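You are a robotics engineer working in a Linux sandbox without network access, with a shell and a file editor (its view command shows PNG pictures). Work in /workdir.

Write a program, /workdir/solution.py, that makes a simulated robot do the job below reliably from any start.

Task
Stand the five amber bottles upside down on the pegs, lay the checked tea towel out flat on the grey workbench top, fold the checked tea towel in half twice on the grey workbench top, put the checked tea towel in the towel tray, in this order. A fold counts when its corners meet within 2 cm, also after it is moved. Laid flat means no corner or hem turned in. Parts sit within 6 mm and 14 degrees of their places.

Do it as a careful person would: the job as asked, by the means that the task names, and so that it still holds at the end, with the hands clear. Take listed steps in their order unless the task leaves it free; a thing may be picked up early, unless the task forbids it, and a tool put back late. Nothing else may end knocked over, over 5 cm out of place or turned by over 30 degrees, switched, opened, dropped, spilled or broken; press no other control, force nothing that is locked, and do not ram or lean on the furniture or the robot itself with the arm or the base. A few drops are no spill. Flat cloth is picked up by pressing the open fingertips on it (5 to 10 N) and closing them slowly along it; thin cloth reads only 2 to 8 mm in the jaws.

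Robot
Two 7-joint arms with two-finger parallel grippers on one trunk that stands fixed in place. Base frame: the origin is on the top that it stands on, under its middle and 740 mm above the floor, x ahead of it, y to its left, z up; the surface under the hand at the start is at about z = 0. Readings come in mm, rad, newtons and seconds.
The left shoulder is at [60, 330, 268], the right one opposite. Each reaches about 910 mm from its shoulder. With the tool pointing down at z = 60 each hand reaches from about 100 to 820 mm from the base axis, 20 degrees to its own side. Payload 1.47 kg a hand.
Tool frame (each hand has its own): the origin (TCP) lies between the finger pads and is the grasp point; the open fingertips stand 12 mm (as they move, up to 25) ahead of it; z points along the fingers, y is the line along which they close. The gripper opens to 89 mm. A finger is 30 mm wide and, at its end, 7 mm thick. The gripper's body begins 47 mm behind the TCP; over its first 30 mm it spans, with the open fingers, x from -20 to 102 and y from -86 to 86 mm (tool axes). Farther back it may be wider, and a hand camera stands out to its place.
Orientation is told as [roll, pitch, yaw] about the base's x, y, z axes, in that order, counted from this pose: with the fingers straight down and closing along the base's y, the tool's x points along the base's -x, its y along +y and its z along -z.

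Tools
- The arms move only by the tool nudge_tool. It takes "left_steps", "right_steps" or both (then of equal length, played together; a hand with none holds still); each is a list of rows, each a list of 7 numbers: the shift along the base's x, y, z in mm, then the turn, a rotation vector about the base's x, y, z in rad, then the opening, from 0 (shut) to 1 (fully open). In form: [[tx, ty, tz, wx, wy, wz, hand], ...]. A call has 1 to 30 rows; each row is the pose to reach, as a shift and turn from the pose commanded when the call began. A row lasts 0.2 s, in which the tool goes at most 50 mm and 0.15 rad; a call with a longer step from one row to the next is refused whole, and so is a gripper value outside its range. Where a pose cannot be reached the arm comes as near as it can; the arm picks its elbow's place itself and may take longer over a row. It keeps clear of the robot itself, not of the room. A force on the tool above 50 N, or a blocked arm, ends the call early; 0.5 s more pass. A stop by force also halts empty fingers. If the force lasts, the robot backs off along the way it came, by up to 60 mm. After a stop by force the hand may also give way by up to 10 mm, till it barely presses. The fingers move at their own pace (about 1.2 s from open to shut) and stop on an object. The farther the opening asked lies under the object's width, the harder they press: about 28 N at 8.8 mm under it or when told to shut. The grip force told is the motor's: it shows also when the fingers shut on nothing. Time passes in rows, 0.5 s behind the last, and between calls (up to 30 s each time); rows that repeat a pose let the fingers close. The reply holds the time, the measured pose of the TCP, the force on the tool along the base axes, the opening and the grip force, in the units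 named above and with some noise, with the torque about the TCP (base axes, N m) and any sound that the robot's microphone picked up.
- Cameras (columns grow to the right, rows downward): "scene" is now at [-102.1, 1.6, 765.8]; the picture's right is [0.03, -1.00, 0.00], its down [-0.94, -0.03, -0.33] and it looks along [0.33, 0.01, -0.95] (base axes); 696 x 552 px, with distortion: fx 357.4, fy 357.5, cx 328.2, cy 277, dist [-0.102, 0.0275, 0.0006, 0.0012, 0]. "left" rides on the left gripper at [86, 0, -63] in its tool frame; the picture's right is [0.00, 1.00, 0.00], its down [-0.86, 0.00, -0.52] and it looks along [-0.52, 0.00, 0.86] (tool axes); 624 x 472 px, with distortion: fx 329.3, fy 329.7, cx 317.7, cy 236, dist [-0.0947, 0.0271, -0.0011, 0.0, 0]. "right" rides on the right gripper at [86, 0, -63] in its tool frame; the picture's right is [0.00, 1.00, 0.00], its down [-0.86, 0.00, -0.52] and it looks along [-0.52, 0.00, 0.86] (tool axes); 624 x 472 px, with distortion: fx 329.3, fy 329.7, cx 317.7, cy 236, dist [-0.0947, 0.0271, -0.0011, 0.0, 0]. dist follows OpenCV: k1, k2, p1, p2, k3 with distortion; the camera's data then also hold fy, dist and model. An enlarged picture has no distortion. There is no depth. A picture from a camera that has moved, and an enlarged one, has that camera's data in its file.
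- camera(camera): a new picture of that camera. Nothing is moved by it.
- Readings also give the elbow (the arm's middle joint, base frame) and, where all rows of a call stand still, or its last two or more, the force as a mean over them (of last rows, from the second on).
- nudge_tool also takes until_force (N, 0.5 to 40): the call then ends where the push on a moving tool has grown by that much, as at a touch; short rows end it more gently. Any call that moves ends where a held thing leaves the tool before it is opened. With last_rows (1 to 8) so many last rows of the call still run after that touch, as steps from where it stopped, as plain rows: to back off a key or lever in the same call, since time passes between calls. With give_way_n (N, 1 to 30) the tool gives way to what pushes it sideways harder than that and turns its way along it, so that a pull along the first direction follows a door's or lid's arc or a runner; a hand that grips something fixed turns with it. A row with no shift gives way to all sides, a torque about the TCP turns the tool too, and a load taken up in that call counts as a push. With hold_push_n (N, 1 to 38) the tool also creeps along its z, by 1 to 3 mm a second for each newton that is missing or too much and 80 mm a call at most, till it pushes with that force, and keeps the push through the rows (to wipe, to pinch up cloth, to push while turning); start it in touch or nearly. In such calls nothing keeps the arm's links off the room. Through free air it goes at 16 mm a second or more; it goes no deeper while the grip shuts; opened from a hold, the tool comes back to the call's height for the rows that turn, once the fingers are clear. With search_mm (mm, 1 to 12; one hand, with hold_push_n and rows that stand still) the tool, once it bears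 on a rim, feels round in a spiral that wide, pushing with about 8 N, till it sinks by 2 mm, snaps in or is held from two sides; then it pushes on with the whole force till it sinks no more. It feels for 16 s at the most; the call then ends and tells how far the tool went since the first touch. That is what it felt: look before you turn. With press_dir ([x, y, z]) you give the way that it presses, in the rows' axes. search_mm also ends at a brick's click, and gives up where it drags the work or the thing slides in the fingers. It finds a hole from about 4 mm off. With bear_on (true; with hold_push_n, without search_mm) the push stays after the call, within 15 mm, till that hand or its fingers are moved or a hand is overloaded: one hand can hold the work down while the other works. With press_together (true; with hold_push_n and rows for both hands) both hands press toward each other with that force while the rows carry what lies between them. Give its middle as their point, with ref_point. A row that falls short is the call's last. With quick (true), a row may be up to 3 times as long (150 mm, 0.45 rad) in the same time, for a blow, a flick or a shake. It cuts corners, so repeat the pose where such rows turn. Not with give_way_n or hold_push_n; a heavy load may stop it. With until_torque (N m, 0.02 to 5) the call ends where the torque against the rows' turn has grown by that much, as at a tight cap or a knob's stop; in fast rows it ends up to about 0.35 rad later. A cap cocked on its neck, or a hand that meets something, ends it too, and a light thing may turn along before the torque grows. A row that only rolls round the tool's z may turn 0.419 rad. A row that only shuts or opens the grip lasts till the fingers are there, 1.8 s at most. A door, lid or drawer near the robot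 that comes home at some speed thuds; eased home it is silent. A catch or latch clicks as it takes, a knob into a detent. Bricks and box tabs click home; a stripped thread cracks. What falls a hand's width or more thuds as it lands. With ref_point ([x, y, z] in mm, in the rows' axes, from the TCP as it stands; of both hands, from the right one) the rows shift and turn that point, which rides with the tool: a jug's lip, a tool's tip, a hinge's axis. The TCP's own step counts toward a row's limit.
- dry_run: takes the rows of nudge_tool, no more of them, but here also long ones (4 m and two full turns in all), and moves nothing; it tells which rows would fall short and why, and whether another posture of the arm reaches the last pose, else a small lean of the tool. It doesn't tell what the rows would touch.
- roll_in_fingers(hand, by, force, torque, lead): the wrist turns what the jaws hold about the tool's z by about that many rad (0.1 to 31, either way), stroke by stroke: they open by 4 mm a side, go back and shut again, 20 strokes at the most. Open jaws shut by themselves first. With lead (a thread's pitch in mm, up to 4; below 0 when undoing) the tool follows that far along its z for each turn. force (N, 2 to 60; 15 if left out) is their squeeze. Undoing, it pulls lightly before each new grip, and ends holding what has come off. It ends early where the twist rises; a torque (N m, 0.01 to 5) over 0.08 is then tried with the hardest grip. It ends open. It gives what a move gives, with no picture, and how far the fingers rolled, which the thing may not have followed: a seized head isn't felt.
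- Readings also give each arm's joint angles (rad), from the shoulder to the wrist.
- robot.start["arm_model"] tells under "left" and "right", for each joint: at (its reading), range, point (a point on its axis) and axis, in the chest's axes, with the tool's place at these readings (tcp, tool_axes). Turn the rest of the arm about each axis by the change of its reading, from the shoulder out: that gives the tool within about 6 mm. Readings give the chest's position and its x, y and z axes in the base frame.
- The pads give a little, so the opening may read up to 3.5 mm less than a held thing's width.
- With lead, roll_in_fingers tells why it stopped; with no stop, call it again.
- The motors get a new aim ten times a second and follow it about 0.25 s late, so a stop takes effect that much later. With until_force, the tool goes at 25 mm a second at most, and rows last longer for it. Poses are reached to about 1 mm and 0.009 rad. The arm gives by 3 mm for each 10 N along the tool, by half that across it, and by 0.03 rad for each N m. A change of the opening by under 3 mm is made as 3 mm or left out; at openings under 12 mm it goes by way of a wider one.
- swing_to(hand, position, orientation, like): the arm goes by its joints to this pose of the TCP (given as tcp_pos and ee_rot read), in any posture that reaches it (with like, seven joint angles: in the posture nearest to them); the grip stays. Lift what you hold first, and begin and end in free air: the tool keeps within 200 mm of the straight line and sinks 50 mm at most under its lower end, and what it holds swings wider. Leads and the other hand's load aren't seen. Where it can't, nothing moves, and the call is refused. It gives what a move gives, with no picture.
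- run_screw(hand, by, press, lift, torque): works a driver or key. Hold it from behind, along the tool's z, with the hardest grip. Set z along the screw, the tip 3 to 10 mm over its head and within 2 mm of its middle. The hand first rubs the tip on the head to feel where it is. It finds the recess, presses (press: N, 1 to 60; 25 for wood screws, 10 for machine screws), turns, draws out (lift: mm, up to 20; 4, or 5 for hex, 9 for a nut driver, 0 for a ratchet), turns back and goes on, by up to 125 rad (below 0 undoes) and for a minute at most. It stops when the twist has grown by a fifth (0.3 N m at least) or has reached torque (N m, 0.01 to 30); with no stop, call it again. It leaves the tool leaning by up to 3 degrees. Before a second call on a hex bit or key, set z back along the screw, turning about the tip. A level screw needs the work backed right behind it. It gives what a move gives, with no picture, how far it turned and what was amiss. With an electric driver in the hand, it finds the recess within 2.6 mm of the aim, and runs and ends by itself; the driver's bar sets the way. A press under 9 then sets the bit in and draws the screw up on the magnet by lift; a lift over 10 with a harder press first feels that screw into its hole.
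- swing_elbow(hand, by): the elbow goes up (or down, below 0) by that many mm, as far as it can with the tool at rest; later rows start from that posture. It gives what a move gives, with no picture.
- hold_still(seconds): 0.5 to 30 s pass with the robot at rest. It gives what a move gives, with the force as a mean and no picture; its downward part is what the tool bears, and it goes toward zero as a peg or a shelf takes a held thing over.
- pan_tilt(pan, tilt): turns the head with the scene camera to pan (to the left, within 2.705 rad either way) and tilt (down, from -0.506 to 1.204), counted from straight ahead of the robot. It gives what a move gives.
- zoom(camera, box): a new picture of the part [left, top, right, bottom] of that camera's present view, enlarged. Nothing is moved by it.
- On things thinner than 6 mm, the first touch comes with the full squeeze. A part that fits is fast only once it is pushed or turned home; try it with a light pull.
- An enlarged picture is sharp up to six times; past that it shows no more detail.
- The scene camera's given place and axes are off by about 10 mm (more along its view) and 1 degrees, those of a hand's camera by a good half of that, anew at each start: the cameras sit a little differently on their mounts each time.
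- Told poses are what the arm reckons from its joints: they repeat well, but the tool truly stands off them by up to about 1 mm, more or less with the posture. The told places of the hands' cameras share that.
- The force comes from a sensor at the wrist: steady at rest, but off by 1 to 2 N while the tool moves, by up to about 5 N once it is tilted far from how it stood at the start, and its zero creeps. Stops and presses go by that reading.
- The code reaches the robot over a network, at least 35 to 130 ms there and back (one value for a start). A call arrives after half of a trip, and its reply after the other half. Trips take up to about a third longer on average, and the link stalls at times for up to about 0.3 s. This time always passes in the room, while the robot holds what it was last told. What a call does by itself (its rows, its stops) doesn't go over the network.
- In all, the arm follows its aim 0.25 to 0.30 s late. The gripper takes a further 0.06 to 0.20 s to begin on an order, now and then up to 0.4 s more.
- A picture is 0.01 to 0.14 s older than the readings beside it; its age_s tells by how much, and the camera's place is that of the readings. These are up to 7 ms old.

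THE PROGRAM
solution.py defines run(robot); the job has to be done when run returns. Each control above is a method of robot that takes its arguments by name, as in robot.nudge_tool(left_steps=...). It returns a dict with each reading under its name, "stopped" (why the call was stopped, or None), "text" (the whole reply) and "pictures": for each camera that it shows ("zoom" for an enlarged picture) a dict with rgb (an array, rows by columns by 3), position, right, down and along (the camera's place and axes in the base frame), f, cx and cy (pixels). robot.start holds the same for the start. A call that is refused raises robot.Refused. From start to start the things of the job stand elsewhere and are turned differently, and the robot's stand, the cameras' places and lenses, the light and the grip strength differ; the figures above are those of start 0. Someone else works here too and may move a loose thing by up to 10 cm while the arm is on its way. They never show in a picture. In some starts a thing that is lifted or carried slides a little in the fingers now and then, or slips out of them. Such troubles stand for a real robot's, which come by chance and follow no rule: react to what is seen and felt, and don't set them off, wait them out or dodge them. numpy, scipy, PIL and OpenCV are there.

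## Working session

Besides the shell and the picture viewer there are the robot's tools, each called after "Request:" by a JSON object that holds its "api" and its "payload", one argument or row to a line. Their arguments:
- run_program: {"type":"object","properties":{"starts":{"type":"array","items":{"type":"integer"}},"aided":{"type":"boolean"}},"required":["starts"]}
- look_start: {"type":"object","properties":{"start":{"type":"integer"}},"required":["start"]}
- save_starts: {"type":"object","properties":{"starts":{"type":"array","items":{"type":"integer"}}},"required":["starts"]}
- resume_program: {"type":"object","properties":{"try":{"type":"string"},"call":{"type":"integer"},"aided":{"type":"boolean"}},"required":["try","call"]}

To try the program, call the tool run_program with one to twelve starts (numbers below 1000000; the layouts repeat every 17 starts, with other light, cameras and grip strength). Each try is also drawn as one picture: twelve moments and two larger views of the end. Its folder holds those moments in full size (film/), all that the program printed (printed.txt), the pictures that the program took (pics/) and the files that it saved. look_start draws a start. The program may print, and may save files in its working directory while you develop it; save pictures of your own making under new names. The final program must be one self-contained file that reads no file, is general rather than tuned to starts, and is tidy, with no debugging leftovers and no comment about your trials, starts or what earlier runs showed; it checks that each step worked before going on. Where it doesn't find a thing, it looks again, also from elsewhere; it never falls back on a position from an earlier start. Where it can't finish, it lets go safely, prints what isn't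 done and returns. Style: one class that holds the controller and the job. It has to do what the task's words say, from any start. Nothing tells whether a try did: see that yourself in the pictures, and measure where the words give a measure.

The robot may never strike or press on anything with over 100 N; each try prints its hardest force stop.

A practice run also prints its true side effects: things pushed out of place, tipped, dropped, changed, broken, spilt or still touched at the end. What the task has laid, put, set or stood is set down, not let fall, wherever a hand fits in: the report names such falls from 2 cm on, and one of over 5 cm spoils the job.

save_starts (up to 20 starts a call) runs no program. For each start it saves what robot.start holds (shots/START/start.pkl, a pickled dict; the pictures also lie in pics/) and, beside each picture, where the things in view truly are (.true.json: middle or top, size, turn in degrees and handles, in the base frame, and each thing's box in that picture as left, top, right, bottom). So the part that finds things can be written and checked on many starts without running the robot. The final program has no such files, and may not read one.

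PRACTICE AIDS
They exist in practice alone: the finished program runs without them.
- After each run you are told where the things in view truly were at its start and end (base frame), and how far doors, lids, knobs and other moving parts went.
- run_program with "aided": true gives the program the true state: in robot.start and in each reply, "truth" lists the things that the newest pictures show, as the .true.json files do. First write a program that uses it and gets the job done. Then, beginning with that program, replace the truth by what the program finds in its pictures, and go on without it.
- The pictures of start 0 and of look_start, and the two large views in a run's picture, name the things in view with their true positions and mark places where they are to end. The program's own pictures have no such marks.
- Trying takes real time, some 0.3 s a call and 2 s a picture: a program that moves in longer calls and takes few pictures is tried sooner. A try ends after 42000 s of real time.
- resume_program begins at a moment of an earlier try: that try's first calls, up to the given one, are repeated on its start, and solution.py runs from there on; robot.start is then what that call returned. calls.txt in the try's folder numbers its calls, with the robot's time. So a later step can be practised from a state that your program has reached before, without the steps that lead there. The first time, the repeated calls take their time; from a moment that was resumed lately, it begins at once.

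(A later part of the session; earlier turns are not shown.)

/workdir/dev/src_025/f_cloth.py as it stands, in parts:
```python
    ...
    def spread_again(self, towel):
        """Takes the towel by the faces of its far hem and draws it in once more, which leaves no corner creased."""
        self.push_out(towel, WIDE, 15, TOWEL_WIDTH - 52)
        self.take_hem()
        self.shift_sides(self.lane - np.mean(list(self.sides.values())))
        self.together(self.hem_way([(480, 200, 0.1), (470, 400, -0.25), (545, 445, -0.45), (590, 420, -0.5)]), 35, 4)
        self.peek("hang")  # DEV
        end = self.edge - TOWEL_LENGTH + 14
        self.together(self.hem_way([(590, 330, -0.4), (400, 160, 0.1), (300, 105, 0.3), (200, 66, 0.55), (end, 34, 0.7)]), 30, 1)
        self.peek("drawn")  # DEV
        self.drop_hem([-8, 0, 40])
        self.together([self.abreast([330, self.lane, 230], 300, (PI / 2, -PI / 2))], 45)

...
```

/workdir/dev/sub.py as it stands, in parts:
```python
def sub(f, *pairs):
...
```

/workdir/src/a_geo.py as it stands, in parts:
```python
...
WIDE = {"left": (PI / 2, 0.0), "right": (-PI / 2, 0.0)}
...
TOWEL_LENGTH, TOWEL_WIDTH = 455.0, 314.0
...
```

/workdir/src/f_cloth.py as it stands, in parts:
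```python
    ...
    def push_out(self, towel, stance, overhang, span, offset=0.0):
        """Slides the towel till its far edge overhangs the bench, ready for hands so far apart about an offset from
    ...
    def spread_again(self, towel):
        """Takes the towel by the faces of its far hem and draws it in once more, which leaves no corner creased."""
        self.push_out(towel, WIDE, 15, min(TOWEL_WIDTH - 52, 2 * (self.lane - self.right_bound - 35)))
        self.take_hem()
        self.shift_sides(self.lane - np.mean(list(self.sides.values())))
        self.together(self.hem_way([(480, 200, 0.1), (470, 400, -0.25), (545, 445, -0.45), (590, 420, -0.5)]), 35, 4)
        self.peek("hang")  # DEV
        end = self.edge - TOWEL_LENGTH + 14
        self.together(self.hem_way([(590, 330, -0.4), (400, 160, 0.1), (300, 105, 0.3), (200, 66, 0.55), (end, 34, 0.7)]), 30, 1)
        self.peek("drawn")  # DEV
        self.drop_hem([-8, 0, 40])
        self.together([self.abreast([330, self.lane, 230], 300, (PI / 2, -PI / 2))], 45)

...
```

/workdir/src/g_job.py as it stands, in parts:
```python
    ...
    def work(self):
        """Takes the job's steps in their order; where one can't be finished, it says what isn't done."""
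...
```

```bash
cd /workdir; cat src/b_cloth.py src/c_ctl.py
```

```text
# ---------------------------------------------------------------- the bench seen from above

def plan_view(view, z=0.0):
    """The picture laid on the level z, one pixel to the mm: columns along x and rows along y from PLAN_ORIGIN."""
    x, y = np.meshgrid(*[start + np.arange(size) for start, size in zip(PLAN_ORIGIN, PLAN_SIZE)])
    pixels = project(view, np.dstack([x, y, np.full(x.shape, z)]))
    return cv2.remap(view["rgb"], pixels.astype(np.float32), None, cv2.INTER_LINEAR)


def bench_edge(plan, grey):
    """The x at which the grey top ends and the warmer floor begins."""
    red, yellow, _ = tints(plan, grey, 1.5)
    warmth = np.clip(red + yellow, -0.1, 0.25)[plan[:, 400:570].min((1, 2)) > 20, 400:570]
    return 399.6 + np.median(ndimage.gaussian_filter(warmth, (6, 2), order=(0, 1)), 0).argmax()


def towel_view(plan, grey, edge):
    """The towel's outline, the distance to it and the redness of its pattern, or None where it isn't in view."""
    red, yellow, light = tints(plan, grey, 1.2)
    stripes = morph((red > 0.14) & (red - yellow > 0.15) & (light > -1.2) & ((red < 0.3) | (light > -0.75)), cv2.MORPH_OPEN, 1)
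    groups = blobs(morph(stripes, cv2.MORPH_CLOSE, 8), 600)
    if not groups:
        return None
    core = np.zeros(red.shape, bool)
    core[tuple(groups[0].astype(int).T[::-1])] = True
    away, on_top = signed_distance(core), np.arange(PLAN_SIZE[0]) < edge - 2
    bare = (away > 40) & (away < 150) & on_top & (np.abs(red) < 0.04) & (np.abs(light) < 0.5)
    if bare.sum() > 2000:
        red, yellow, light = tints(plan, plan[bare].mean(0), 1.5)
    cloth = (red > np.maximum(0.025, 0.45 * cv2.dilate(red, disc(3)))) & (yellow < 0.5 * red + np.where(on_top, 0.045, 0.008))
    cloth = morph(morph(cloth & (away < 46) & (light > -1.3), cv2.MORPH_OPEN, 1), cv2.MORPH_CLOSE, 4)
    cloth = morph(ndimage.binary_fill_holes(cloth), cv2.MORPH_OPEN, 3)
    cloth = ndimage.binary_propagation(core & cloth, mask=cloth)
    contours = cv2.findContours(cloth.astype(np.uint8), cv2.RETR_EXTERNAL, cv2.CHAIN_APPROX_NONE)[0]
    if not contours:
        return None
    outline = ndimage.gaussian_filter1d(max(contours, key=cv2.contourArea)[:, 0] + PLAN_ORIGIN, 1.0, axis=0, mode="wrap")
    run = np.cumsum(norm(outline - np.roll(outline, 1, 0)))
    outline = np.transpose([np.interp(np.arange(run[0], run[-1]), run, column) for column in outline.T])
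    return dict(outline=outline, distance=signed_distance(cloth), red=red)


def crossing(first, second):
    """Where two lines (point, direction) meet."""
    return first[0] + first[1] * np.linalg.lstsq(np.c_[first[1], -second[1]], second[0] - first[0], rcond=None)[0][0]


def fit_line(points):
    line = cv2.fitLine(points.astype(np.float32), cv2.DIST_WELSCH, 3.0, 0.01, 0.01).ravel().astype(float)
    return line[2:], line[:2] * np.sign(line[:2] @ (points[-1] - points[0]) + 1e-9)


def outline_corners(towel):
    """The outline's corners as (doubt, tip, inward direction); a true corner of the cloth has little doubt.

    It is square and sharp, the stripes run along its edges, and they don't cross at its very tip."""
    outline, red = towel["outline"], towel["red"]
    before, after = [unit(np.roll(outline, shift, 0) - outline) for shift in (18, -18)]
    sharp = np.sum(before * after, 1)
    slope = np.dot(np.dstack(np.gradient(np.clip(red, 0, 0.25))), [1j, 1]) * (towel["distance"] < -4)
    corners = []
    for i in np.flatnonzero((sharp == ndimage.maximum_filter1d(sharp, 31, mode="wrap")) & (sharp > -0.62)):
        arms = [fit_line(np.take(outline, i + way * np.arange(4, 22), 0, mode="wrap")) for way in (1, -1)]
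        inward = unit(arms[0][1] + arms[1][1])
        if sample(towel["distance"], (outline[[i]] + 8 * inward - PLAN_ORIGIN))[0] > 0:
            continue
        blunt = min(norm(crossing(*arms) - outline[i]), 9)
        tip = outline[i] - min(blunt, 3) * inward
        column, row = np.maximum(tip + 24 * inward - PLAN_ORIGIN - 24, 0).astype(int)
        patch = slope[row:row + 48, column:column + 48]
        askew = abs(wrap(np.angle(np.sum(np.abs(patch) ** 2 * np.exp(4j * np.angle(patch)))) - 4 * heading(inward) - PI)) / 4
        crossed = sample(red, tip + np.outer([5, 8, 11], inward) - PLAN_ORIGIN).max() > 0.4
        corners.append((abs(arms[0][1] @ arms[1][1]) / 0.35 + max(0, blunt - 2.5) / 2 + askew / 0.25 + 2 * crossed, tip, heading(inward)))
    return sorted(corners, key=lambda corner: corner[0])


def flap_tips(towel, holder):
    """The corners (doubt, tip, inward direction) that lie free at the end of a short side from a held one."""
    tips = []
    for doubt, tip, inward in outline_corners(towel):
        bearing, length = wrap(heading(holder - tip) - inward), norm(holder - tip)
        beside = tip + np.outer(np.arange(25, 80, 5), toward(inward - np.sign(bearing) * (PI / 4 + 0.25)))
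        crowded = np.mean(sample(towel["distance"], beside - PLAN_ORIGIN) < 0)
        if tip[0] < holder[0] - 70 and 160 < length < 305:
            tips.append((doubt + 3 * crowded + max(0, 225 - length) / 30 + max(0, abs(abs(bearing) - PI / 4) - 0.25) / 0.15, tip, inward))
    return tips


def fit_sheet(towel):
    """The corners (near right, far right, far left, near left) where the straight sides of a spread or folded towel
    meet, and how far each lies outside the cloth."""
    outline = towel["outline"]
    angle = wrap(4 * np.radians(cv2.minAreaRect(outline.astype(np.float32))[2])) / 4
    tips = np.array([outline[(outline @ toward(angle + (2 * i - 3) * PI / 4)).argmax()] for i in range(4)])
    hull = cv2.convexHull(outline.astype(np.float32))
    outline = outline[[cv2.pointPolygonTest(hull, tuple(point), True) < 6 for point in outline.tolist()]]
    sides = []
    for start, end in zip(tips, np.roll(tips, -1, 0)):
        along = (outline - start) @ unit(end - start)
        near = (segment_distance(outline, start, end) < 30) & (along > 12) & (along < norm(end - start) - 12)
        sides.append(fit_line(outline[near]) if near.sum() > 10 else (start, unit(end - start)))
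    corners = np.array([crossing(sides[i - 1], sides[i]) for i in range(4)])
    return corners, sample(towel["distance"], corners - PLAN_ORIGIN)


def side_lengths(corners):
    """Of the right, far, left and near side."""
    return norm(np.roll(corners, -1, 0) - corners)


def rim(towel, y, way):
    """The x of the towel's far (way 1) or near (way -1) edge at about this y."""
    outline = towel["outline"]
    rows = [outline[np.abs(outline[:, 1] - row) < 2, 0] for row in y + np.arange(-12, 13, 4)]
    ends = [way * (way * row).max() for row in rows if len(row)]
    return np.median(ends) if ends else way * (way * outline[:, 0]).max()


def tray_rim(tray):
    """Points round the tray (x, y, angle of its long side), and the outward direction at each."""
    axes = np.array([toward(tray[2]), toward(tray[2] + PI / 2)])
    outward = np.repeat([[1, 0], [0, 1], [-1, 0], [0, -1]], 12, 0)
    points = (outward + outward[:, ::-1] * np.tile(np.linspace(-0.88, 0.88, 12), 4)[:, None]) * TRAY_SIZE / 2
    return tray[:2] + points @ axes, outward @ axes


def fit_tray(view, grey, start=None):
    """The place and angle of the blue-green tray, or None."""
    red, yellow, light = tints(view["rgb"], grey)
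    teal = (red < np.minimum(-0.15, 0.5 * cv2.erode(red, disc(2)))) & (yellow > -0.25) & (yellow < 0.2) & (light > -1.6)
    spots = blobs(morph(teal, cv2.MORPH_OPEN, 2), 1500)
    if not spots:
        return None
    distance = signed_distance(morph(teal, cv2.MORPH_CLOSE, 2))

    def errors(tray):
        points, outward = tray_rim(tray)
        facing = np.sum(outward * (view["place"][:2] - points), 1) > 0
        points = np.c_[points, np.where(facing, 2, TRAY_HEIGHT - 1)]
        return sample(distance, project(view, points)) * ((points - view["place"]) @ view["axes"][:, 2]) / view["focus"][0]
    middle = on_plane(view, spots[0], 10)[:, :2].mean(0) if start is None else start[:2]
    guesses = [np.r_[middle + (x, y), angle] for x in range(-96, 97, 12) for y in range(-96, 97, 12) for angle in np.arange(-0.7, 0.71, 0.1)]
    tray = robust_fit(errors, min(guesses, key=lambda guess: np.minimum(np.abs(errors(guess)), 12).sum()), [1, 1, 0.01], (4, 1.5))
    found = (np.abs(errors(tray)) < 3).reshape(4, 12).sum(1)
    return tray if min(found[::2].max(), found[1::2].max()) >= 5 and found.sum() >= 17 else None


class Job:
    """The controller and the job."""

    def __init__(self, robot):
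        self.robot = robot
        self.troubles = (RuntimeError, ValueError, cv2.error, robot.Refused)
        self.now = robot.start
        self.width = {hand: min(OPEN, self.now[hand + "_gripper_width"]) for hand in HANDS}
        self.camera_error = {camera: np.zeros(6) for camera in (*HANDS, "scene")}
        chest = np.array(self.now["chest position"], float)
        self.arms = {hand: dict(at=np.array(m["at"]), range=np.array(m["range"]), point=m["point"] + chest,
                                axis=unit(m["axis"]), tcp=m["tcp"] + chest,
                                tool_axes=Rotation.from_matrix(np.array(m["tool_axes"]).T).as_matrix())
                     for hand, m in ((hand, robot.start["arm_model"][hand]) for hand in HANDS)}
        self.head = self.grey = self.edge = None
        self.rack, self.filled = None, []
        self.bottles, self.spots, self.grasp = [], [], None
        self.tray, self.tray_shift = None, np.zeros(3)
        self.lane, self.right_bound = 0.0, None
        self.stance, self.sides = WIDE, None
        self.patience = 14

    # ------------------------------------------------------------ controller

    def call(self, name, **arguments):
        reply = getattr(self.robot, name)(**arguments)
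        if "left_tcp_pos" in reply:
            self.now = reply
        return reply

    def pose(self, hand):
        return (np.array(self.now[hand + "_tcp_pos"], float),
                Rotation.from_euler("xyz", self.now[hand + "_ee_rot"]).as_matrix() @ DOWN)

    def place(self, hand):
        return self.pose(hand)[0]

    def fingertips(self, hand):
        place, axes = self.pose(hand)
        return place + finger_lead(self.gap(hand)) * axes[:, 2]

    def joints(self, hand):
        return np.array(self.now[hand + "_joint angles"], float)

    def gap(self, hand):
        return self.now[hand + "_gripper_width"]

    def rows(self, options=None, **rows):
        """Plays rows of (shift, turn, opening in mm); tells whether they ran to their end."""
        steps = {hand + "_steps": [[*map(float, row[:6]), float(np.clip(row[6] / OPEN, 0, 1))] for row in table]
                 for hand, table in rows.items()}
        stopped = self.call("nudge_tool", **steps, **(options or {}))["stopped"]
        for hand, table in rows.items():
            self.width[hand] = table[-1][6]
        return not stopped

    def trace(self, step, ways):
        """Cuts ways of (place, axes, opening) into rows; None keeps a value. The wrist never turns through its stop."""
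        last, traced = {}, {hand: [] for hand in ways}
        for hand in ways:
            place, axes = self.pose(hand)
            yaw, lean = yaw_and_lean(axes)
            joints = self.joints(hand)
            near = heading(place[:2] - BASE[hand]) + PI + SIDE[hand] * (joints[6] + joints[4] * np.cos(joints[5]))
            last[hand] = np.r_[place, lean, near + wrap(yaw - near), self.width[hand]]
        for poses in zip(*ways.values()):
            goal = {hand: last[hand].copy() for hand in ways}
            for target, (hand, (place, axes, width)) in zip(goal.values(), zip(ways, poses)):
                if place is not None:
                    target[:3] = place
                if axes is not None:
                    yaw, target[3:5] = yaw_and_lean(axes)
                    near = heading(target[:2] - BASE[hand]) + PI
                    target[5] = near + wrap(yaw - near)
                if width is not None:
                    target[6] = last[hand][6] = width
            change = [goal[hand] - last[hand] for hand in ways]
            count = int(max(max(norm(c[:3]) / step, (norm(c[3:5]) + abs(c[5]) * min(1, norm(c[3:5]))) / 0.14,
                                norm(c[3:6]) / 0.135) for c in change)) + 1
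            for hand in ways:
                traced[hand] += [(s[:3], tool_axes(s[5], s[3:5]), s[6]) for s in np.linspace(last[hand], goal[hand], count + 1)[1:]]
            last = goal
        return traced

    def free_rows(self, hand, poses):
        """How many of these poses the arm can follow before its elbow drifts too far back."""
        joints = self.joints(hand)
        for count, (place, axes, _) in enumerate(poses):
            joints = arm_follow(self.arms[hand], joints, place, axes)[0]
            if elbow_room(self.arms[hand], joints) < 0:
                return count
        return len(poses)

    def keeps_apart(self, ways):
        """Whether the arms stay clear of each other along these poses."""
        joints, widths = {hand: self.joints(hand) for hand in HANDS}, {hand: self.gap(hand) for hand in HANDS}
        least = min(0.0, arms_gap(self.arms, joints, widths)) - 3
        for poses in zip(*ways.values()):
            for hand, (place, axes, width) in zip(ways, poses):
                joints[hand], widths[hand] = arm_follow(self.arms[hand], joints[hand], place, axes)[0], width
            if arms_gap(self.arms, joints, widths) < least:
                self.log("too close")  # DEV
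                return False
        return True

    def attempt(self, step=45, rest=0, options=None, **ways):
        """Moves the hands along their ways together; tells whether they got there."""
        left = {hand: poses + poses[-1:] * rest for hand, poses in self.trace(step, ways).items()}
        origin = {hand: self.pose(hand) for hand in ways}
        while any(left.values()):
            for hand in ways:
                if self.free_rows(hand, left[hand][:4]) < len(left[hand][:4]):
                    self.swing(hand, origin[hand])
            count = min(self.free_rows(hand, left[hand][:30]) for hand in ways)
            if count == 0 or not self.keeps_apart({hand: poses[:count] for hand, poses in left.items()}):
                return False
            rows = {hand: [[*(place - origin[hand][0]), *turn_vector(axes @ origin[hand][1].T), width]
                           for place, axes, width in poses[:count]] for hand, poses in left.items()}
            origin = {hand: poses[count - 1][:2] for hand, poses in left.items()}
            left = {hand: poses[count:] for hand, poses in left.items()}
            if not self.rows(options, **rows) or any(norm(self.place(hand) - origin[hand][0]) > 15 for hand in ways):
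                return False
        return True

    def go(self, step=45, rest=0, **ways):
        if not self.attempt(step, rest, **ways):
            raise RuntimeError(self.now["stopped"] or "a pose was out of reach")

    def raised(self, hand, by, width=None):
        return self.place(hand) + by * UP, None, width

    def grip(self, hand, width):
        self.rows(**{hand: [[0, 0, 0, 0, 0, 0, width]]})

    def over(self, hand, place, yaw, width=None, tuck=0.0):
        """A pose with the fingers as upright as the arm allows there."""
        place = np.array(place, float)
        out = place[:2] - BASE[hand]
        twist = np.clip((SIDE[hand] * (yaw - heading(out)) + 0.4) % (2 * PI) - 0.4, 0.55, 2 * PI - 0.55)
        near = np.interp(norm(out) + np.interp(place[2], [80, 180], [40, 0]), [110, 150, 200, 250, 300], [0.85, 0.72, 0.5, 0.25, 0])
        far = max(0.0, norm(out) - np.interp(place[2], [30, 200, 300, 400, 480, 560], [680, 650, 610, 530, 460, 350])) / 260
        return place, tool_axes(heading(out) + SIDE[hand] * twist, far * unit(out) - [near + tuck, 0]), width

    def ascend(self, hands, height):
        """Lifts these hands straight to at least this height, leaning as the arms need it there."""
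        ways = {}
        for hand in hands:
            place, axes = self.pose(hand)
            if place[2] < height - 10:
                ways[hand] = [self.raised(hand, min(40, height - place[2])), self.over(hand, [*place[:2], height], yaw_and_lean(axes)[0])]
        return not ways or self.attempt(40, **ways)

    def swing(self, hand, pose):
        """Goes to a pose by the joints, into the posture that the arm usually has there."""
        place, axes = pose[:2]
        like = self.posture(hand, place, axes)[0]
        goal = dict(hand=hand, position=place.tolist(), like=like.tolist(), orientation=Rotation.from_matrix(axes @ DOWN).as_euler("xyz").tolist())
        try:
            self.call("swing_to", **goal)
        except self.robot.Refused:
            if not self.contorted(hand):
                raise
            self.straighten(hand)
            self.call("swing_to", **goal)

    def attempt_swing(self, hand, pose):
        try:
            self.swing(hand, pose)
        except self.robot.Refused:
            return False
        return True

    def contorted(self, hand):
        return abs(self.joints(hand)[4]) > 1.2 or self.joints(hand)[5] < 0.2

    def straighten(self, hand):
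        """Holds the hand out high with its wrist straight, from where the wrist can bend either way."""
        self.log("straighten")  # DEV
        out = self.over(hand, [*(BASE[hand] + [470, 0]), 330], PI)
        self.attempt(**{hand: [self.raised(hand, max(0, 300 - self.place(hand)[2])), out]})
        self.raise_elbow(hand)
        self.attempt(**{hand: [(out[0] + [90, 0, 0], tool_axes(PI, np.array([1.0, 0.0])), None)]})

    def raise_elbow(self, hand):
        """Brings an elbow that has drifted aside back over the arm, with the tool at rest."""
        if abs(self.joints(hand)[2]) > 0.45:
            self.call("swing_elbow", hand=hand, by=200)

    def posture(self, hand, place, axes):
        """The arm's usual joint angles at this pose, and how far they miss it."""
        return arm_follow(self.arms[hand], usual_posture(hand, place, axes), place, axes)

    def reach_margin(self, hand, place, axes):
        """Roughly how many mm the arm has to spare at this pose, also toward the other arm."""
        joints, miss = self.posture(hand, place, axes)
        gap = arms_gap(self.arms, {hand: joints, OTHER[hand]: self.joints(OTHER[hand])}, {**self.width, hand: 60})
        return min(arm_margin(self.arms[hand], joints), gap - 20) - 10 * max(0.0, miss - 1)

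    # ------------------------------------------------------------ cameras

    def view(self, camera, picture):
        tcp, mount = (np.zeros(3), np.eye(3)) if camera == "scene" else self.pose(camera)
        return corrected(dict(rgb=picture["rgb"], place=np.array(picture["position"], float), tcp=tcp, mount=mount,
                              axes=np.array([picture["right"], picture["down"], picture["along"]], float).T,
                              focus=np.array([picture["f"], picture.get("fy", picture["f"])], float),
                              centre=np.array([picture["cx"], picture["cy"]], float),
                              dist=np.array(picture.get("dist", [0] * 5), float)), self.camera_error[camera])

    def look(self, camera):
        return self.view(camera, self.call("camera", camera=camera)["pictures"][camera])

    def zoom(self, points):
        """An enlarged view from the head that takes in these points."""
        pixels = project(self.head, points)
        box = [*np.maximum(pixels.min(0), 0), *np.minimum(pixels.max(0), np.array(self.head["rgb"].shape[1::-1]) - 1)]
        return self.view("scene", self.call("zoom", camera="scene", box=[int(value) for value in box])["pictures"]["zoom"])

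    def look_from(self, hand, place, yaw):
        self.go(rest=1, **{hand: [self.over(hand, place, yaw)]})
        return self.look(hand)

    def finger_errors(self, views):
        """How far the open fingers' outline lies off in these views, as a function of the camera's error."""
        distance = signed_distance(dark_mask(np.maximum.reduce([view["rgb"] for view in views])))
        view = views[-1]
        points = view["tcp"] + finger_outline() @ view["mount"].T

        def errors(error):
            if error.ndim > 1:
                return sample(distance, project(view, points - error[:, None] @ view["mount"].T))
            return np.r_[sample(distance, project(corrected(view, error), points)), error[:3] / 8, error[3:] / 0.004]
        return errors

    def calibrate(self, hand, views):
        """Finds where the hand's camera really sits from its own fingers; returns the views corrected."""
        errors = self.finger_errors(views)
        shifts = np.mgrid[(slice(-18, 19, 1.5),) * 3].reshape(3, -1).T
        shift = shifts[np.minimum(np.abs(errors(shifts)), 8).sum(1).argmin()]
        error = robust_fit(errors, np.r_[shift, 0, 0, 0], CAMERA_STEPS)
        self.camera_error[hand] += error
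        return [corrected(view, error) for view in views]

    def calibrate_head(self):
        """Finds where the head's camera really sits from the fingertips, shown to it at several places."""
        for hand in HANDS:
            self.swing(hand, self.over(hand, [470, SIDE[hand] * 340, 300], PI))
        self.head = self.look("scene")
        sights = []
        for x, y, z, tuck in ((470, 340, 200, 0.5), (250, 135, 160, 0.5), (480, 135, 160, 0.55), (590, 135, 50, 0.2)):
            self.go(rest=2, **{hand: [self.over(hand, [x, SIDE[hand] * y, z], PI, OPEN, tuck)] for hand in HANDS})
            for hand in HANDS:
                place, axes = self.pose(hand)
                view = self.zoom(place + [[-60, -90, 0], [60, 90, 0], [-60, 90, 0], [60, -90, 0]])
                points = place + fingertip_outline((view["place"] - place) @ axes) @ axes.T
                distance = signed_distance(dark_mask(view["rgb"])) * norm(place - view["place"]) / view["focus"][0]
                sights.append((view, points, distance))
        self.go(**{hand: [self.raised(hand, 170)] for hand in HANDS})

        def errors(x):
            return np.concatenate([sample(distance, project(corrected(view, x[:6]), points)) - x[6] for view, points, distance in sights]
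                                  + [x / [15, 15, 15, 0.03, 0.03, 0.03, 0.3]])
        shifts = np.mgrid[-36:37:3.0, -36:37:3.0, -20:21:10.0].reshape(3, -1).T
        costs = sum(np.minimum(np.abs(sample(distance, project(view, points - shifts[:, None]))), 7).sum(1) for view, points, distance in sights)
        x = robust_fit(errors, np.r_[shifts[costs.argmin()], 0, 0, 0, 0], CAMERA_STEPS + [0.3], (4, 1.5, 0.6))
        self.log("head", x[:3], 1000 * x[3:6], x[6], np.percentile(np.abs(errors(x)), [50, 80]))  # DEV
        self.camera_error["scene"] += x[:6]
        self.head = corrected(self.head, x[:6])
        return np.median(np.abs(errors(x))) < 1.0
```

```bash
cd /workdir; cat dev/sub.py; python3 - <<'E'
exec(open('dev/sub.py').read())
sub('src/f_cloth.py','self.push_out(towel, WIDE, 15, min(TOWEL_WIDTH - 52, 2 * (self.lane - self.right_bound - 35)))','self.push_out(towel, WIDE, 15, TOWEL_WIDTH - 52)')
E
cat > src/x5.py <<'E'
def experiment(job):
    job.work()
E
./build.sh x4; time (FLAP=left python3 dev/mk.py q 4 15 2 6 | grep -v "^   pinch" | head -60)
```

```text
def sub(f, *pairs):
    s=open('/workdir/src/'+f).read()
    for a,b in zip(pairs[::2],pairs[1::2]):
        if isinstance(a,tuple):
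            i=s.index(a[0]); j=s.index(a[1],i) if a[1] else len(s); s=s[:i]+b+s[j:]
        else:
            assert s.count(a)==1,(f,a,s.count(a)); s=s.replace(a,b)
    open('/workdir/src/'+f,'w').write(s)
== 4
   bench 535.5 -44.63 111.0
   move tray [313. 382.  11.] [313. 492.   0.]
20 spread pinch {'CLEAR right': 9} r[287, 2, 23]
21 spread pinch {'CLEAR right': 9} r[287, 2, 23]
43 spread spread {'CLEAR right': 8} l[150, 210, 50] r[150, -30, 50]
57 spread_again take_hem {'FAST right': 5} l[550, 254, 66] r[548, 12, 66]
60 spread_again take_hem {'SHORT right': (0, 6, np.float64(0.02)), 'FAST right': 0} l[542, 254, 52] r[553, 20, 53]
62 spread_again spread_again {'SHORT right': (0, 15, np.float64(0.04))} l[578, 237, 442] r[604, 6, 469]
trying again, as a pose was out of reach
   TROUBLE a pose was out of reach
63 spread_again put_down {'SHORT right': (0, 14, np.float64(0.04)), 'ROOM left': 9, 'FAST left': 13, 'LIMIT left': (13, 4)} l[320, 226, 104] r[522, 84, 184]
64 spread_again let_go {'LIMIT left': (0, 4), 'SHORT right': (3, 4, np.float64(0.01)), 'FAST right': 3} l[320, 226, 179] r[514, 75, 255]
76 spread_again take_hem {'FAST right': 5} l[550, 254, 66] r[548, 12, 66]
79 spread_again take_hem {'SHORT right': (0, 6, np.float64(0.02)), 'FAST right': 0} l[542, 254, 52] r[553, 20, 53]
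81 spread_again spread_again {'SHORT right': (0, 15, np.float64(0.04))} l[578, 237, 442] r[604, 6, 469]
trying again, as a pose was out of reach
   TROUBLE a pose was out of reach
82 spread_again put_down {'SHORT right': (0, 14, np.float64(0.04)), 'ROOM left': 9, 'FAST left': 13, 'LIMIT left': (13, 4)} l[320, 226, 104] r[522, 84, 184]
83 spread_again let_go {'LIMIT left': (0, 4), 'SHORT right': (3, 4, np.float64(0.01)), 'FAST right': 3} l[320, 226, 179] r[514, 75, 255]
95 spread_again take_hem {'FAST right': 5} l[550, 254, 66] r[548, 12, 66]
98 spread_again take_hem {'SHORT right': (0, 6, np.float64(0.02)), 'FAST right': 0} l[542, 254, 52] r[553, 20, 53]
100 spread_again spread_again {'SHORT right': (0, 15, np.float64(0.04))} l[578, 237, 442] r[604, 6, 469]
trying again, as a pose was out of reach
   TROUBLE a pose was out of reach
101 spread_again put_down {'SHORT right': (0, 14, np.float64(0.04)), 'ROOM left': 9, 'FAST left': 13, 'LIMIT left': (13, 4)} l[320, 226, 104] r[522, 84, 184]
102 spread_again let_go {'LIMIT left': (0, 4), 'SHORT right': (3, 4, np.float64(0.01)), 'FAST right': 3} l[320, 226, 179] r[514, 75, 255]
114 spread_again take_hem {'FAST right': 5} l[550, 254, 66] r[548, 12, 66]
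117 spread_again take_hem {'SHORT right': (0, 6, np.float64(0.02)), 'FAST right': 0} l[542, 254, 52] r[553, 20, 53]
119 spread_again spread_again {'SHORT right': (0, 15, np.float64(0.04))} l[578, 237, 442] r[604, 6, 469]
trying again, as a pose was out of reach
   TROUBLE a pose was out of reach
120 spread_again put_down {'SHORT right': (0, 14, np.float64(0.04)), 'ROOM left': 9, 'FAST left': 13, 'LIMIT left': (13, 4)} l[320, 226, 104] r[522, 84, 184]
121 spread_again let_go {'LIMIT left': (0, 4), 'SHORT right': (3, 4, np.float64(0.01)), 'FAST right': 3} l[320, 226, 179] r[514, 75, 255]
133 spread_again take_hem {'FAST right': 5} l[550, 254, 66] r[548, 12, 66]
136 spread_again take_hem {'SHORT right': (0, 6, np.float64(0.02)), 'FAST right': 0} l[542, 254, 52] r[553, 20, 53]
138 spread_again spread_again {'SHORT right': (0, 15, np.float64(0.04))} l[578, 237, 442] r[604, 6, 469]
trying again, as a pose was out of reach
   TROUBLE a pose was out of reach
139 spread_again put_down {'SHORT right': (0, 14, np.float64(0.04)), 'ROOM left': 9, 'FAST left': 13, 'LIMIT left': (13, 4)} l[320, 226, 104] r[522, 84, 184]
140 spread_again let_go {'LIMIT left': (0, 4), 'SHORT right': (3, 4, np.float64(0.01)), 'FAST right': 3} l[320, 226, 179] r[514, 75, 255]
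152 spread_again take_hem {'FAST right': 5} l[550, 254, 66] r[548, 12, 66]
155 spread_again take_hem {'SHORT right': (0, 6, np.float64(0.02)), 'FAST right': 0} l[542, 254, 52] r[553, 20, 53]
157 spread_again spread_again {'SHORT right': (0, 15, np.float64(0.04))} l[578, 237, 442] r[604, 6, 469]
trying again, as a pose was out of reach
   TROUBLE a pose was out of reach
158 spread_again put_down {'SHORT right': (0, 14, np.float64(0.04)), 'ROOM left': 9, 'FAST left': 13, 'LIMIT left': (13, 4)} l[320, 226, 104] r[522, 84, 184]
159 spread_again let_go {'LIMIT left': (0, 4), 'SHORT right': (3, 4, np.float64(0.01)), 'FAST right': 3} l[320, 226, 179] r[514, 75, 255]
171 spread_again take_hem {'FAST right': 5} l[550, 254, 66] r[548, 12, 66]
174 spread_again take_hem {'SHORT right': (0, 6, np.float64(0.02)), 'FAST right': 0} l[542, 254, 52] r[553, 20, 53]
176 spread_again spread_again {'SHORT right': (0, 15, np.float64(0.04))} l[578, 237, 442] r[604, 6, 469]
trying again, as a pose was out of reach
   TROUBLE a pose was out of reach
177 spread_again put_down {'SHORT right': (0, 14, np.float64(0.04)), 'ROOM left': 9, 'FAST left': 13, 'LIMIT left': (13, 4)} l[320, 226, 104] r[522, 84, 184]
178 spread_again let_go {'LIMIT left': (0, 4), 'SHORT right': (3, 4, np.float64(0.01)), 'FAST right': 3} l[320, 226, 179] r[514, 75, 255]
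190 spread_again take_hem {'FAST right': 5} l[550, 254, 66] r[548, 12, 66]
193 spread_again take_hem {'SHORT right': (0, 6, np.float64(0.02)), 'FAST right': 0} l[542, 254, 52] r[553, 20, 53]
195 spread_again spread_again {'SHORT right': (0, 15, np.float64(0.04))} l[578, 237, 442] r[604, 6, 469]
trying again, as a pose was out of reach
   TROUBLE a pose was out of reachTraceback (most recent call last):
  File "<stdin>", line 2, in <module>
  File "<string>", line 2, in sub
FileNotFoundError: [Errno 2] No such file or directory: '/workdir/src/src/f_cloth.py'
/workdir/dev/kin.py:29: RuntimeWarning: divide by zero encountered in scalar divide
  q = np.clip(q + d * min(1, 0.1 / np.abs(d).max()), s.lim[:, 0], s.lim[:, 1])
Exception ignored on flushing sys.stdout:
BrokenPipeError: [Errno 32] Broken pipe

real	1m46.511s
user	1m47.092s
sys	0m0.927s
```

```bash
cd /workdir; cat dev/mk.py; cat dev/ev.sh dev/sq.py dev/p.sh
```

```text
"""mk.py v|q starts : kinematic dry run of solution.py (x4) with an ideal towel"""
import sys, os, traceback; sys.path.insert(0, '/workdir/dev'); from kin import *; from lay import things
import cv2
g = {}; exec(open('/workdir/solution.py').read(), g); os.chdir('/tmp'); J = g['Job']; globals().update({k: v for k, v in g.items() if k[0] != '_'})
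def poly(c):
    c = np.array(c, float); m = np.zeros(PLAN_SIZE[::-1], np.uint8); cv2.fillPoly(m, [(c - PLAN_ORIGIN).round().astype(np.int32)], 1)
    o = np.vstack([np.linspace(a, b, int(norm(a - b)) + 1)[:-1] for a, b in zip(c, np.roll(c, -1, 0))])
    return dict(outline=o, distance=signed_distance(m), red=np.zeros(m.shape, np.float32))
def rect(x0, x1, y0, y1): return poly([[x0, y0], [x1, y0], [x1, y1], [x0, y1]])
def stack(): return [f.name for f in traceback.extract_stack()]
def see(self, middle=None, reach=235, z=1.0):
    s = stack(); y = self.lane; ph = getattr(self, 'ph', 0); dy = -100 * (self.robot.k % 17 in (1, 8, 11, 14))
    out = 'push_out' in s
    if 'fold_over' in s and not out: return rect(288, 500, y - 157, y + 157) if ph == 2 else rect(335, 500, y - 114, y + 114)
    if ph == 0: return poly(np.array([[270, -32], [354, 159], [220, 238], [157, 29]]) + [0, dy])
    end = min(y, 65)
    if ph == 1: return poly([[110, end - 140], [550 if out else 530, y - 130], [550 if out else 530, y + 175], [110, end + 150]])
    if ph == 2: return rect(80 + 16 * out, 535 + 16 * out, y - 157, y + 157)
    if ph == 3: return rect(288, 515, y - 157, y + 157)
    if ph == 4: return rect(216 + 21 * out, 530 + 21 * out, y - 114, y + 114)
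    if ph == 5: return rect(335 + 62 * out, 492 + 62 * out, y - 114, y + 114)
    return poly([self.tray[:2] + a * toward(self.tray[2]) + b * toward(self.tray[2] + PI / 2) for a, b in ((-28, -114), (128, -114), (128, 114), (-28, 114))])
J.see_towel = see
def wrapstep(name, ph):
    f = getattr(J, name)
    def h(self, t, *a): self.robot.ph = name; f(self, t, *a); self.ph = ph
    setattr(J, name, h)
for i, n in enumerate(('spread', 'spread_again', 'fold_across', 'turn_towel', 'fold_along', 'stow')): wrapstep(n, i + 1)
J.loose_corner = lambda self, hand, tried: self.find_towel() and self.pinch_choices(hand, np.array([270., -32 - 100 * (self.robot.k % 17 in (1, 8, 11, 14))]), 1.1, 38, 70, (0, .5, -.5, .9, -.9))
J.trailing_corner = lambda self, hand, tried: self.pinch_choices(hand, np.array([290., self.lane + 70]), heading(self.place(OTHER[hand])[:2] - [290, self.lane + 70]), 26, 54, (0, .4, -.4))
FLAP = os.environ.get('FLAP', 'right')
def fake_tips(towel, holder):
    side = 1 if holder[1] > JOB.lane + 38 else -1
    if side != SIDE[FLAP]: return []
    tip = np.array([280., JOB.lane + 38 + side * 25])
    return [(1.0, tip, heading(holder - tip) - side * PI / 4)]
g['flap_tips'] = fake_tips
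def get(job, n): return [t for t in job.robot.truth if n in t['name']][0]
def find_tray(self):
    if self.tray is None: t = get(self, 'tray'); self.tray = np.array([*t['top'][:2], np.radians(t['yaw'] - 90)])
    return True
J.find_tray = find_tray
_mt = J.move_tray
def mt(self, goal):
    print('   move tray', (self.tray * [1, 1, 57.3]).round(), (goal * [1, 1, 57.3]).round()); ph = self.robot.ph; self.robot.ph = 'tray'
    old = self.park
    def park(*a): old(*a); self.tray = goal
    self.park = park; _mt(self, goal); del self.park; self.robot.ph = ph
J.move_tray = mt
g['bench_edge'] = lambda *a: 535.5
_blobs = g['blobs']
def fake_blobs(mask, least):
    if 'survey_bench' not in stack(): return _blobs(mask, least)
    t = get(JOB, 'board') if JOB.robot.k != 1 else dict(centre=np.array([360, -372]), size=[290, 254], yaw=90); a = np.radians(t['yaw'])
    return [np.array([t['centre'][:2] + sx * t['size'][0] / 2 * toward(a) + sy * t['size'][1] / 2 * toward(a + PI / 2) for sx in (-1, 1) for sy in (-1, 1)]) - PLAN_ORIGIN]
g['blobs'] = fake_blobs
def cal(self):
    global JOB; JOB = self; self.robot.job = self
    for hand in HANDS: self.swing(hand, self.over(hand, [470, SIDE[hand] * 340, 300], PI))
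    self.head = self.look('scene')
J.calibrate_head = cal
J.peek = lambda *a: None
J.log = lambda self, *a: a[0] in ('bench', 'TROUBLE', 'straighten', 'pinch', 'too close') and print('  ', *[np.round(x, 2) if not isinstance(x, str) else x for x in a])
_st = J.stretch
def stretch(self, most): return _st(self, min(most, 430) if most > 400 else 240)
J.stretch = stretch
def watch(m):
    job = getattr(m, 'job', None); out = {}
    if job is None or job.rack is None: return out
    for h in HANDS:
        t, R = m.arm[h].fk(m.q[h])[:2]
        balls = hand_balls(m.w[h]); pts = t + balls[:, :3] @ R.T
        c = clearance(t + [0, 0, 0], R, m.w[h], job.rack, job.standing(), False) if t[0] < 480 or t[2] > 60 else 99
        if c < 10: out['CLEAR ' + h] = round(c)
        P = m.arm[h].fk(m.q[h])[2]
        col = min(segment_distance(p[None], P[1] * [1, 1, 0], P[1])[0] - r - 63 for p, r in zip(pts, balls[:, 3]))
        er = elbow_room(job.arms[h], m.q[h])
        if er < 15: out['ROOM ' + h] = round(er)
        if col < 10: out['BASE ' + h] = round(col)
        if job.tray is not None and m.ph != 'tray':
            q = np.abs((pts[:, :2] - job.tray[:2]) @ np.c_[toward(job.tray[2]), toward(job.tray[2] + PI / 2)]) - TRAY_SIZE / 2
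            d = np.hypot(np.where(q.max(1) > 0, norm(np.maximum(q, 0)), np.maximum(0, -q.max(1) - 4)), np.maximum(0, pts[:, 2] - 25)) - balls[:, 3]
            if d.min() < 5: out['TRAY ' + h] = round(d.min())
    return out
for k in sys.argv[2:]:
    print('==', k); m = Mock(int(k), sys.argv[1] == 'v'); m.k = int(k); m.ph = ''; m.watch = watch; m.truth = m.start['truth'] = things(int(k)); g['LOG'].clear(); g['run'](m); print('calls', m.n, 'time', round(m.t))
#!/bin/bash
# ev.sh run k : events only
grep "^   \(pinch\|diagonal\|short\|TROUBLE\|STATE\|straighten\|aim\|bench\|SPREAD\|lay\|try\)" /workdir/runs/$1_start$2/log.txt | sed 's/^   //; s/pinch \(.\)[a-z]* .*/p\1/; s/TROUBLE /!/; s/diagonal /D/; s/short /S/; s/STATE /=/; s/\.[0-9]*$//' | cut -c1-${3:-28} | tr '\n' ' '; echo
"""sq.py run k : the order of sights"""
import sys,re
for k in sys.argv[2:]:
    L=open(f'/workdir/runs/{sys.argv[1]}_start{k}/log.txt').read().split('\n'); out=[]; last=None
    for i,l in enumerate(L):
        m=re.match(r'#(\d+) see_towel',l)
        if m: out.append(m.group(1))
        m=re.match(r'   (pinch .|diagonal \d+|short \d+|TROUBLE .{14}|STATE \d)',l)
        if m: out.append(m.group(1).replace('pinch ','p').replace('diagonal ','D').replace('short ','S').replace('TROUBLE ','!').replace('STATE ','='))
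    print(k,':',' '.join(out))
#!/bin/bash
# p.sh run k from to [cols]
awk -v a=$3 -v b=$4 '/^#/{n=substr($1,2)+0} n>=a&&n<=b' /workdir/runs/$1_start$2/log.txt | sed 's/ q\[[^]]*\]//g; s/the commanded pose.*far along as[^[]* \([lr]\[\)/\1/; s/the force on the tool changed by as much as was asked;/FORCE/; s/ r[0-9]* / /; s/\([0-9]\)\.\([0-9][0-9]\)[0-9]*/\1.\2/g' | cut -c1-${5:-200}
```

```bash
cd /workdir; python3 - <<'E'
exec(open('dev/sub.py').read())
sub('f_cloth.py','self.push_out(towel, WIDE, 15, min(TOWEL_WIDTH - 52, 2 * (self.lane - self.right_bound - 35)))','self.push_out(towel, WIDE, 15, TOWEL_WIDTH - 52)')
E
./build.sh x4; time (FLAP=left python3 dev/mk.py q 4 15 2>&1 | grep -v "^   pinch" | head -30); sed -n 1,60p src/a_geo.py
```

```text
== 4
   bench 535.5 -44.63 111.0
   move tray [313. 382.  11.] [313. 492.   0.]
20 spread pinch {'CLEAR right': 9} r[287, 2, 23]
21 spread pinch {'CLEAR right': 9} r[287, 2, 23]
43 spread spread {'CLEAR right': 8} l[150, 210, 50] r[150, -30, 50]
63 spread_again spread_again {'CLEAR right': -1} l[111, 247, 53] r[111, -25, 53]
64 spread_again drop_hem {'BASE left': 7, 'CLEAR right': 6} l[103, 247, 93] r[103, -25, 93]
65 spread_again ascend {'BASE left': 7} l[103, 247, 180] r[103, -25, 180]
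   move tray [313. 492.   0.] [313. 382.   0.]
calls 138 time 316
== 15
   bench 535.5 -41.49 111.0
   move tray [361. 438.  -2.] [361. 496.   0.]
43 spread spread {'CLEAR right': 8} l[150, 214, 50] r[150, -26, 50]
63 spread_again spread_again {'CLEAR right': 6} l[111, 247, 53] r[111, -25, 53]
64 spread_again drop_hem {'BASE left': 7} l[103, 247, 93] r[103, -25, 93]
65 spread_again ascend {'BASE left': 7} l[103, 247, 180] r[103, -25, 180]
80 fold_across fold_over {'CLEAR right': -3} l[307, 247, 41] r[301, -25, 40]
81 fold_across drop_hem {'CLEAR right': -3} l[308, 247, 86] r[290, -25, 84]
107 fold_along drop_hem {'CLEAR right': 8} l[340, 200, 86] r[337, -9, 84]
   move tray [361. 496.   0.] [361. 438.  -2.]
calls 138 time 315
"""Stands five bottles on the pegs of a draining rack, then spreads, folds and stows a checked tea towel.

Lengths are in mm, angles in rad, and places in the robot's base frame.
"""
import cv2
import numpy as np
from scipy import ndimage
from scipy.optimize import least_squares
from scipy.spatial.transform import Rotation

PI = np.pi
UP = np.array([0.0, 0.0, 1.0])
HANDS = ("left", "right")
SIDE = {"left": 1, "right": -1}
OTHER = {"left": "right", "right": "left"}
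BASE = {"left": np.array([60.0, 330.0]), "right": np.array([60.0, -330.0])}
DOWN = np.diag([-1.0, 1.0, -1.0])
OPEN, ASTRIDE = 88.8, 42.0
BASE_RADIUS = 65.0
WIDE = {"left": (PI / 2, 0.0), "right": (-PI / 2, 0.0)}
NARROW = {"left": (-PI / 2, 0.15), "right": (-PI / 2, 0.38)}
CRUMPLED, ROUGH, FLAT, HALVED, TURNED, QUARTERED, STOWED = range(7)

BOTTLE_LENGTH, BOTTLE_RADIUS, LIP_RADIUS, NECK_RADIUS = 92.0, 17.8, 10.2, 8.7
PEG_LENGTH, PEG_RADIUS, PEG_PITCH = 56.0, 3.5, 52.0
BOARD_HEIGHT = 8.7
TRAY_SIZE, TRAY_HEIGHT = np.array([310.0, 250.0]), 25.0
TOWEL_LENGTH, TOWEL_WIDTH = 455.0, 314.0
LANE_WIDTH = 412.0
PLAN_ORIGIN, PLAN_SIZE = np.array([0.0, -600.0]), (660, 1300)
CAMERA_STEPS = [1, 1, 1, 0.004, 0.004, 0.004]
RACK_STEPS = [1, 1, 1, 0.01, 0.01, 0.01]


# ---------------------------------------------------------------- geometry

def unit(v):
    v = np.asarray(v, float)
    return v / np.maximum(np.linalg.norm(v, axis=-1, keepdims=True), 1e-9)


def norm(v):
    return np.linalg.norm(v, axis=-1)


def heading(v):
    return np.arctan2(v[1], v[0])


def toward(angle):
    return np.array([np.cos(angle), np.sin(angle)])


def wrap(angle):
    return (angle + PI) % (2 * PI) - PI


def turn(vector):
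    return Rotation.from_rotvec(vector).as_matrix()

real	0m22.844s
user	0m23.062s
sys	0m0.460s
```

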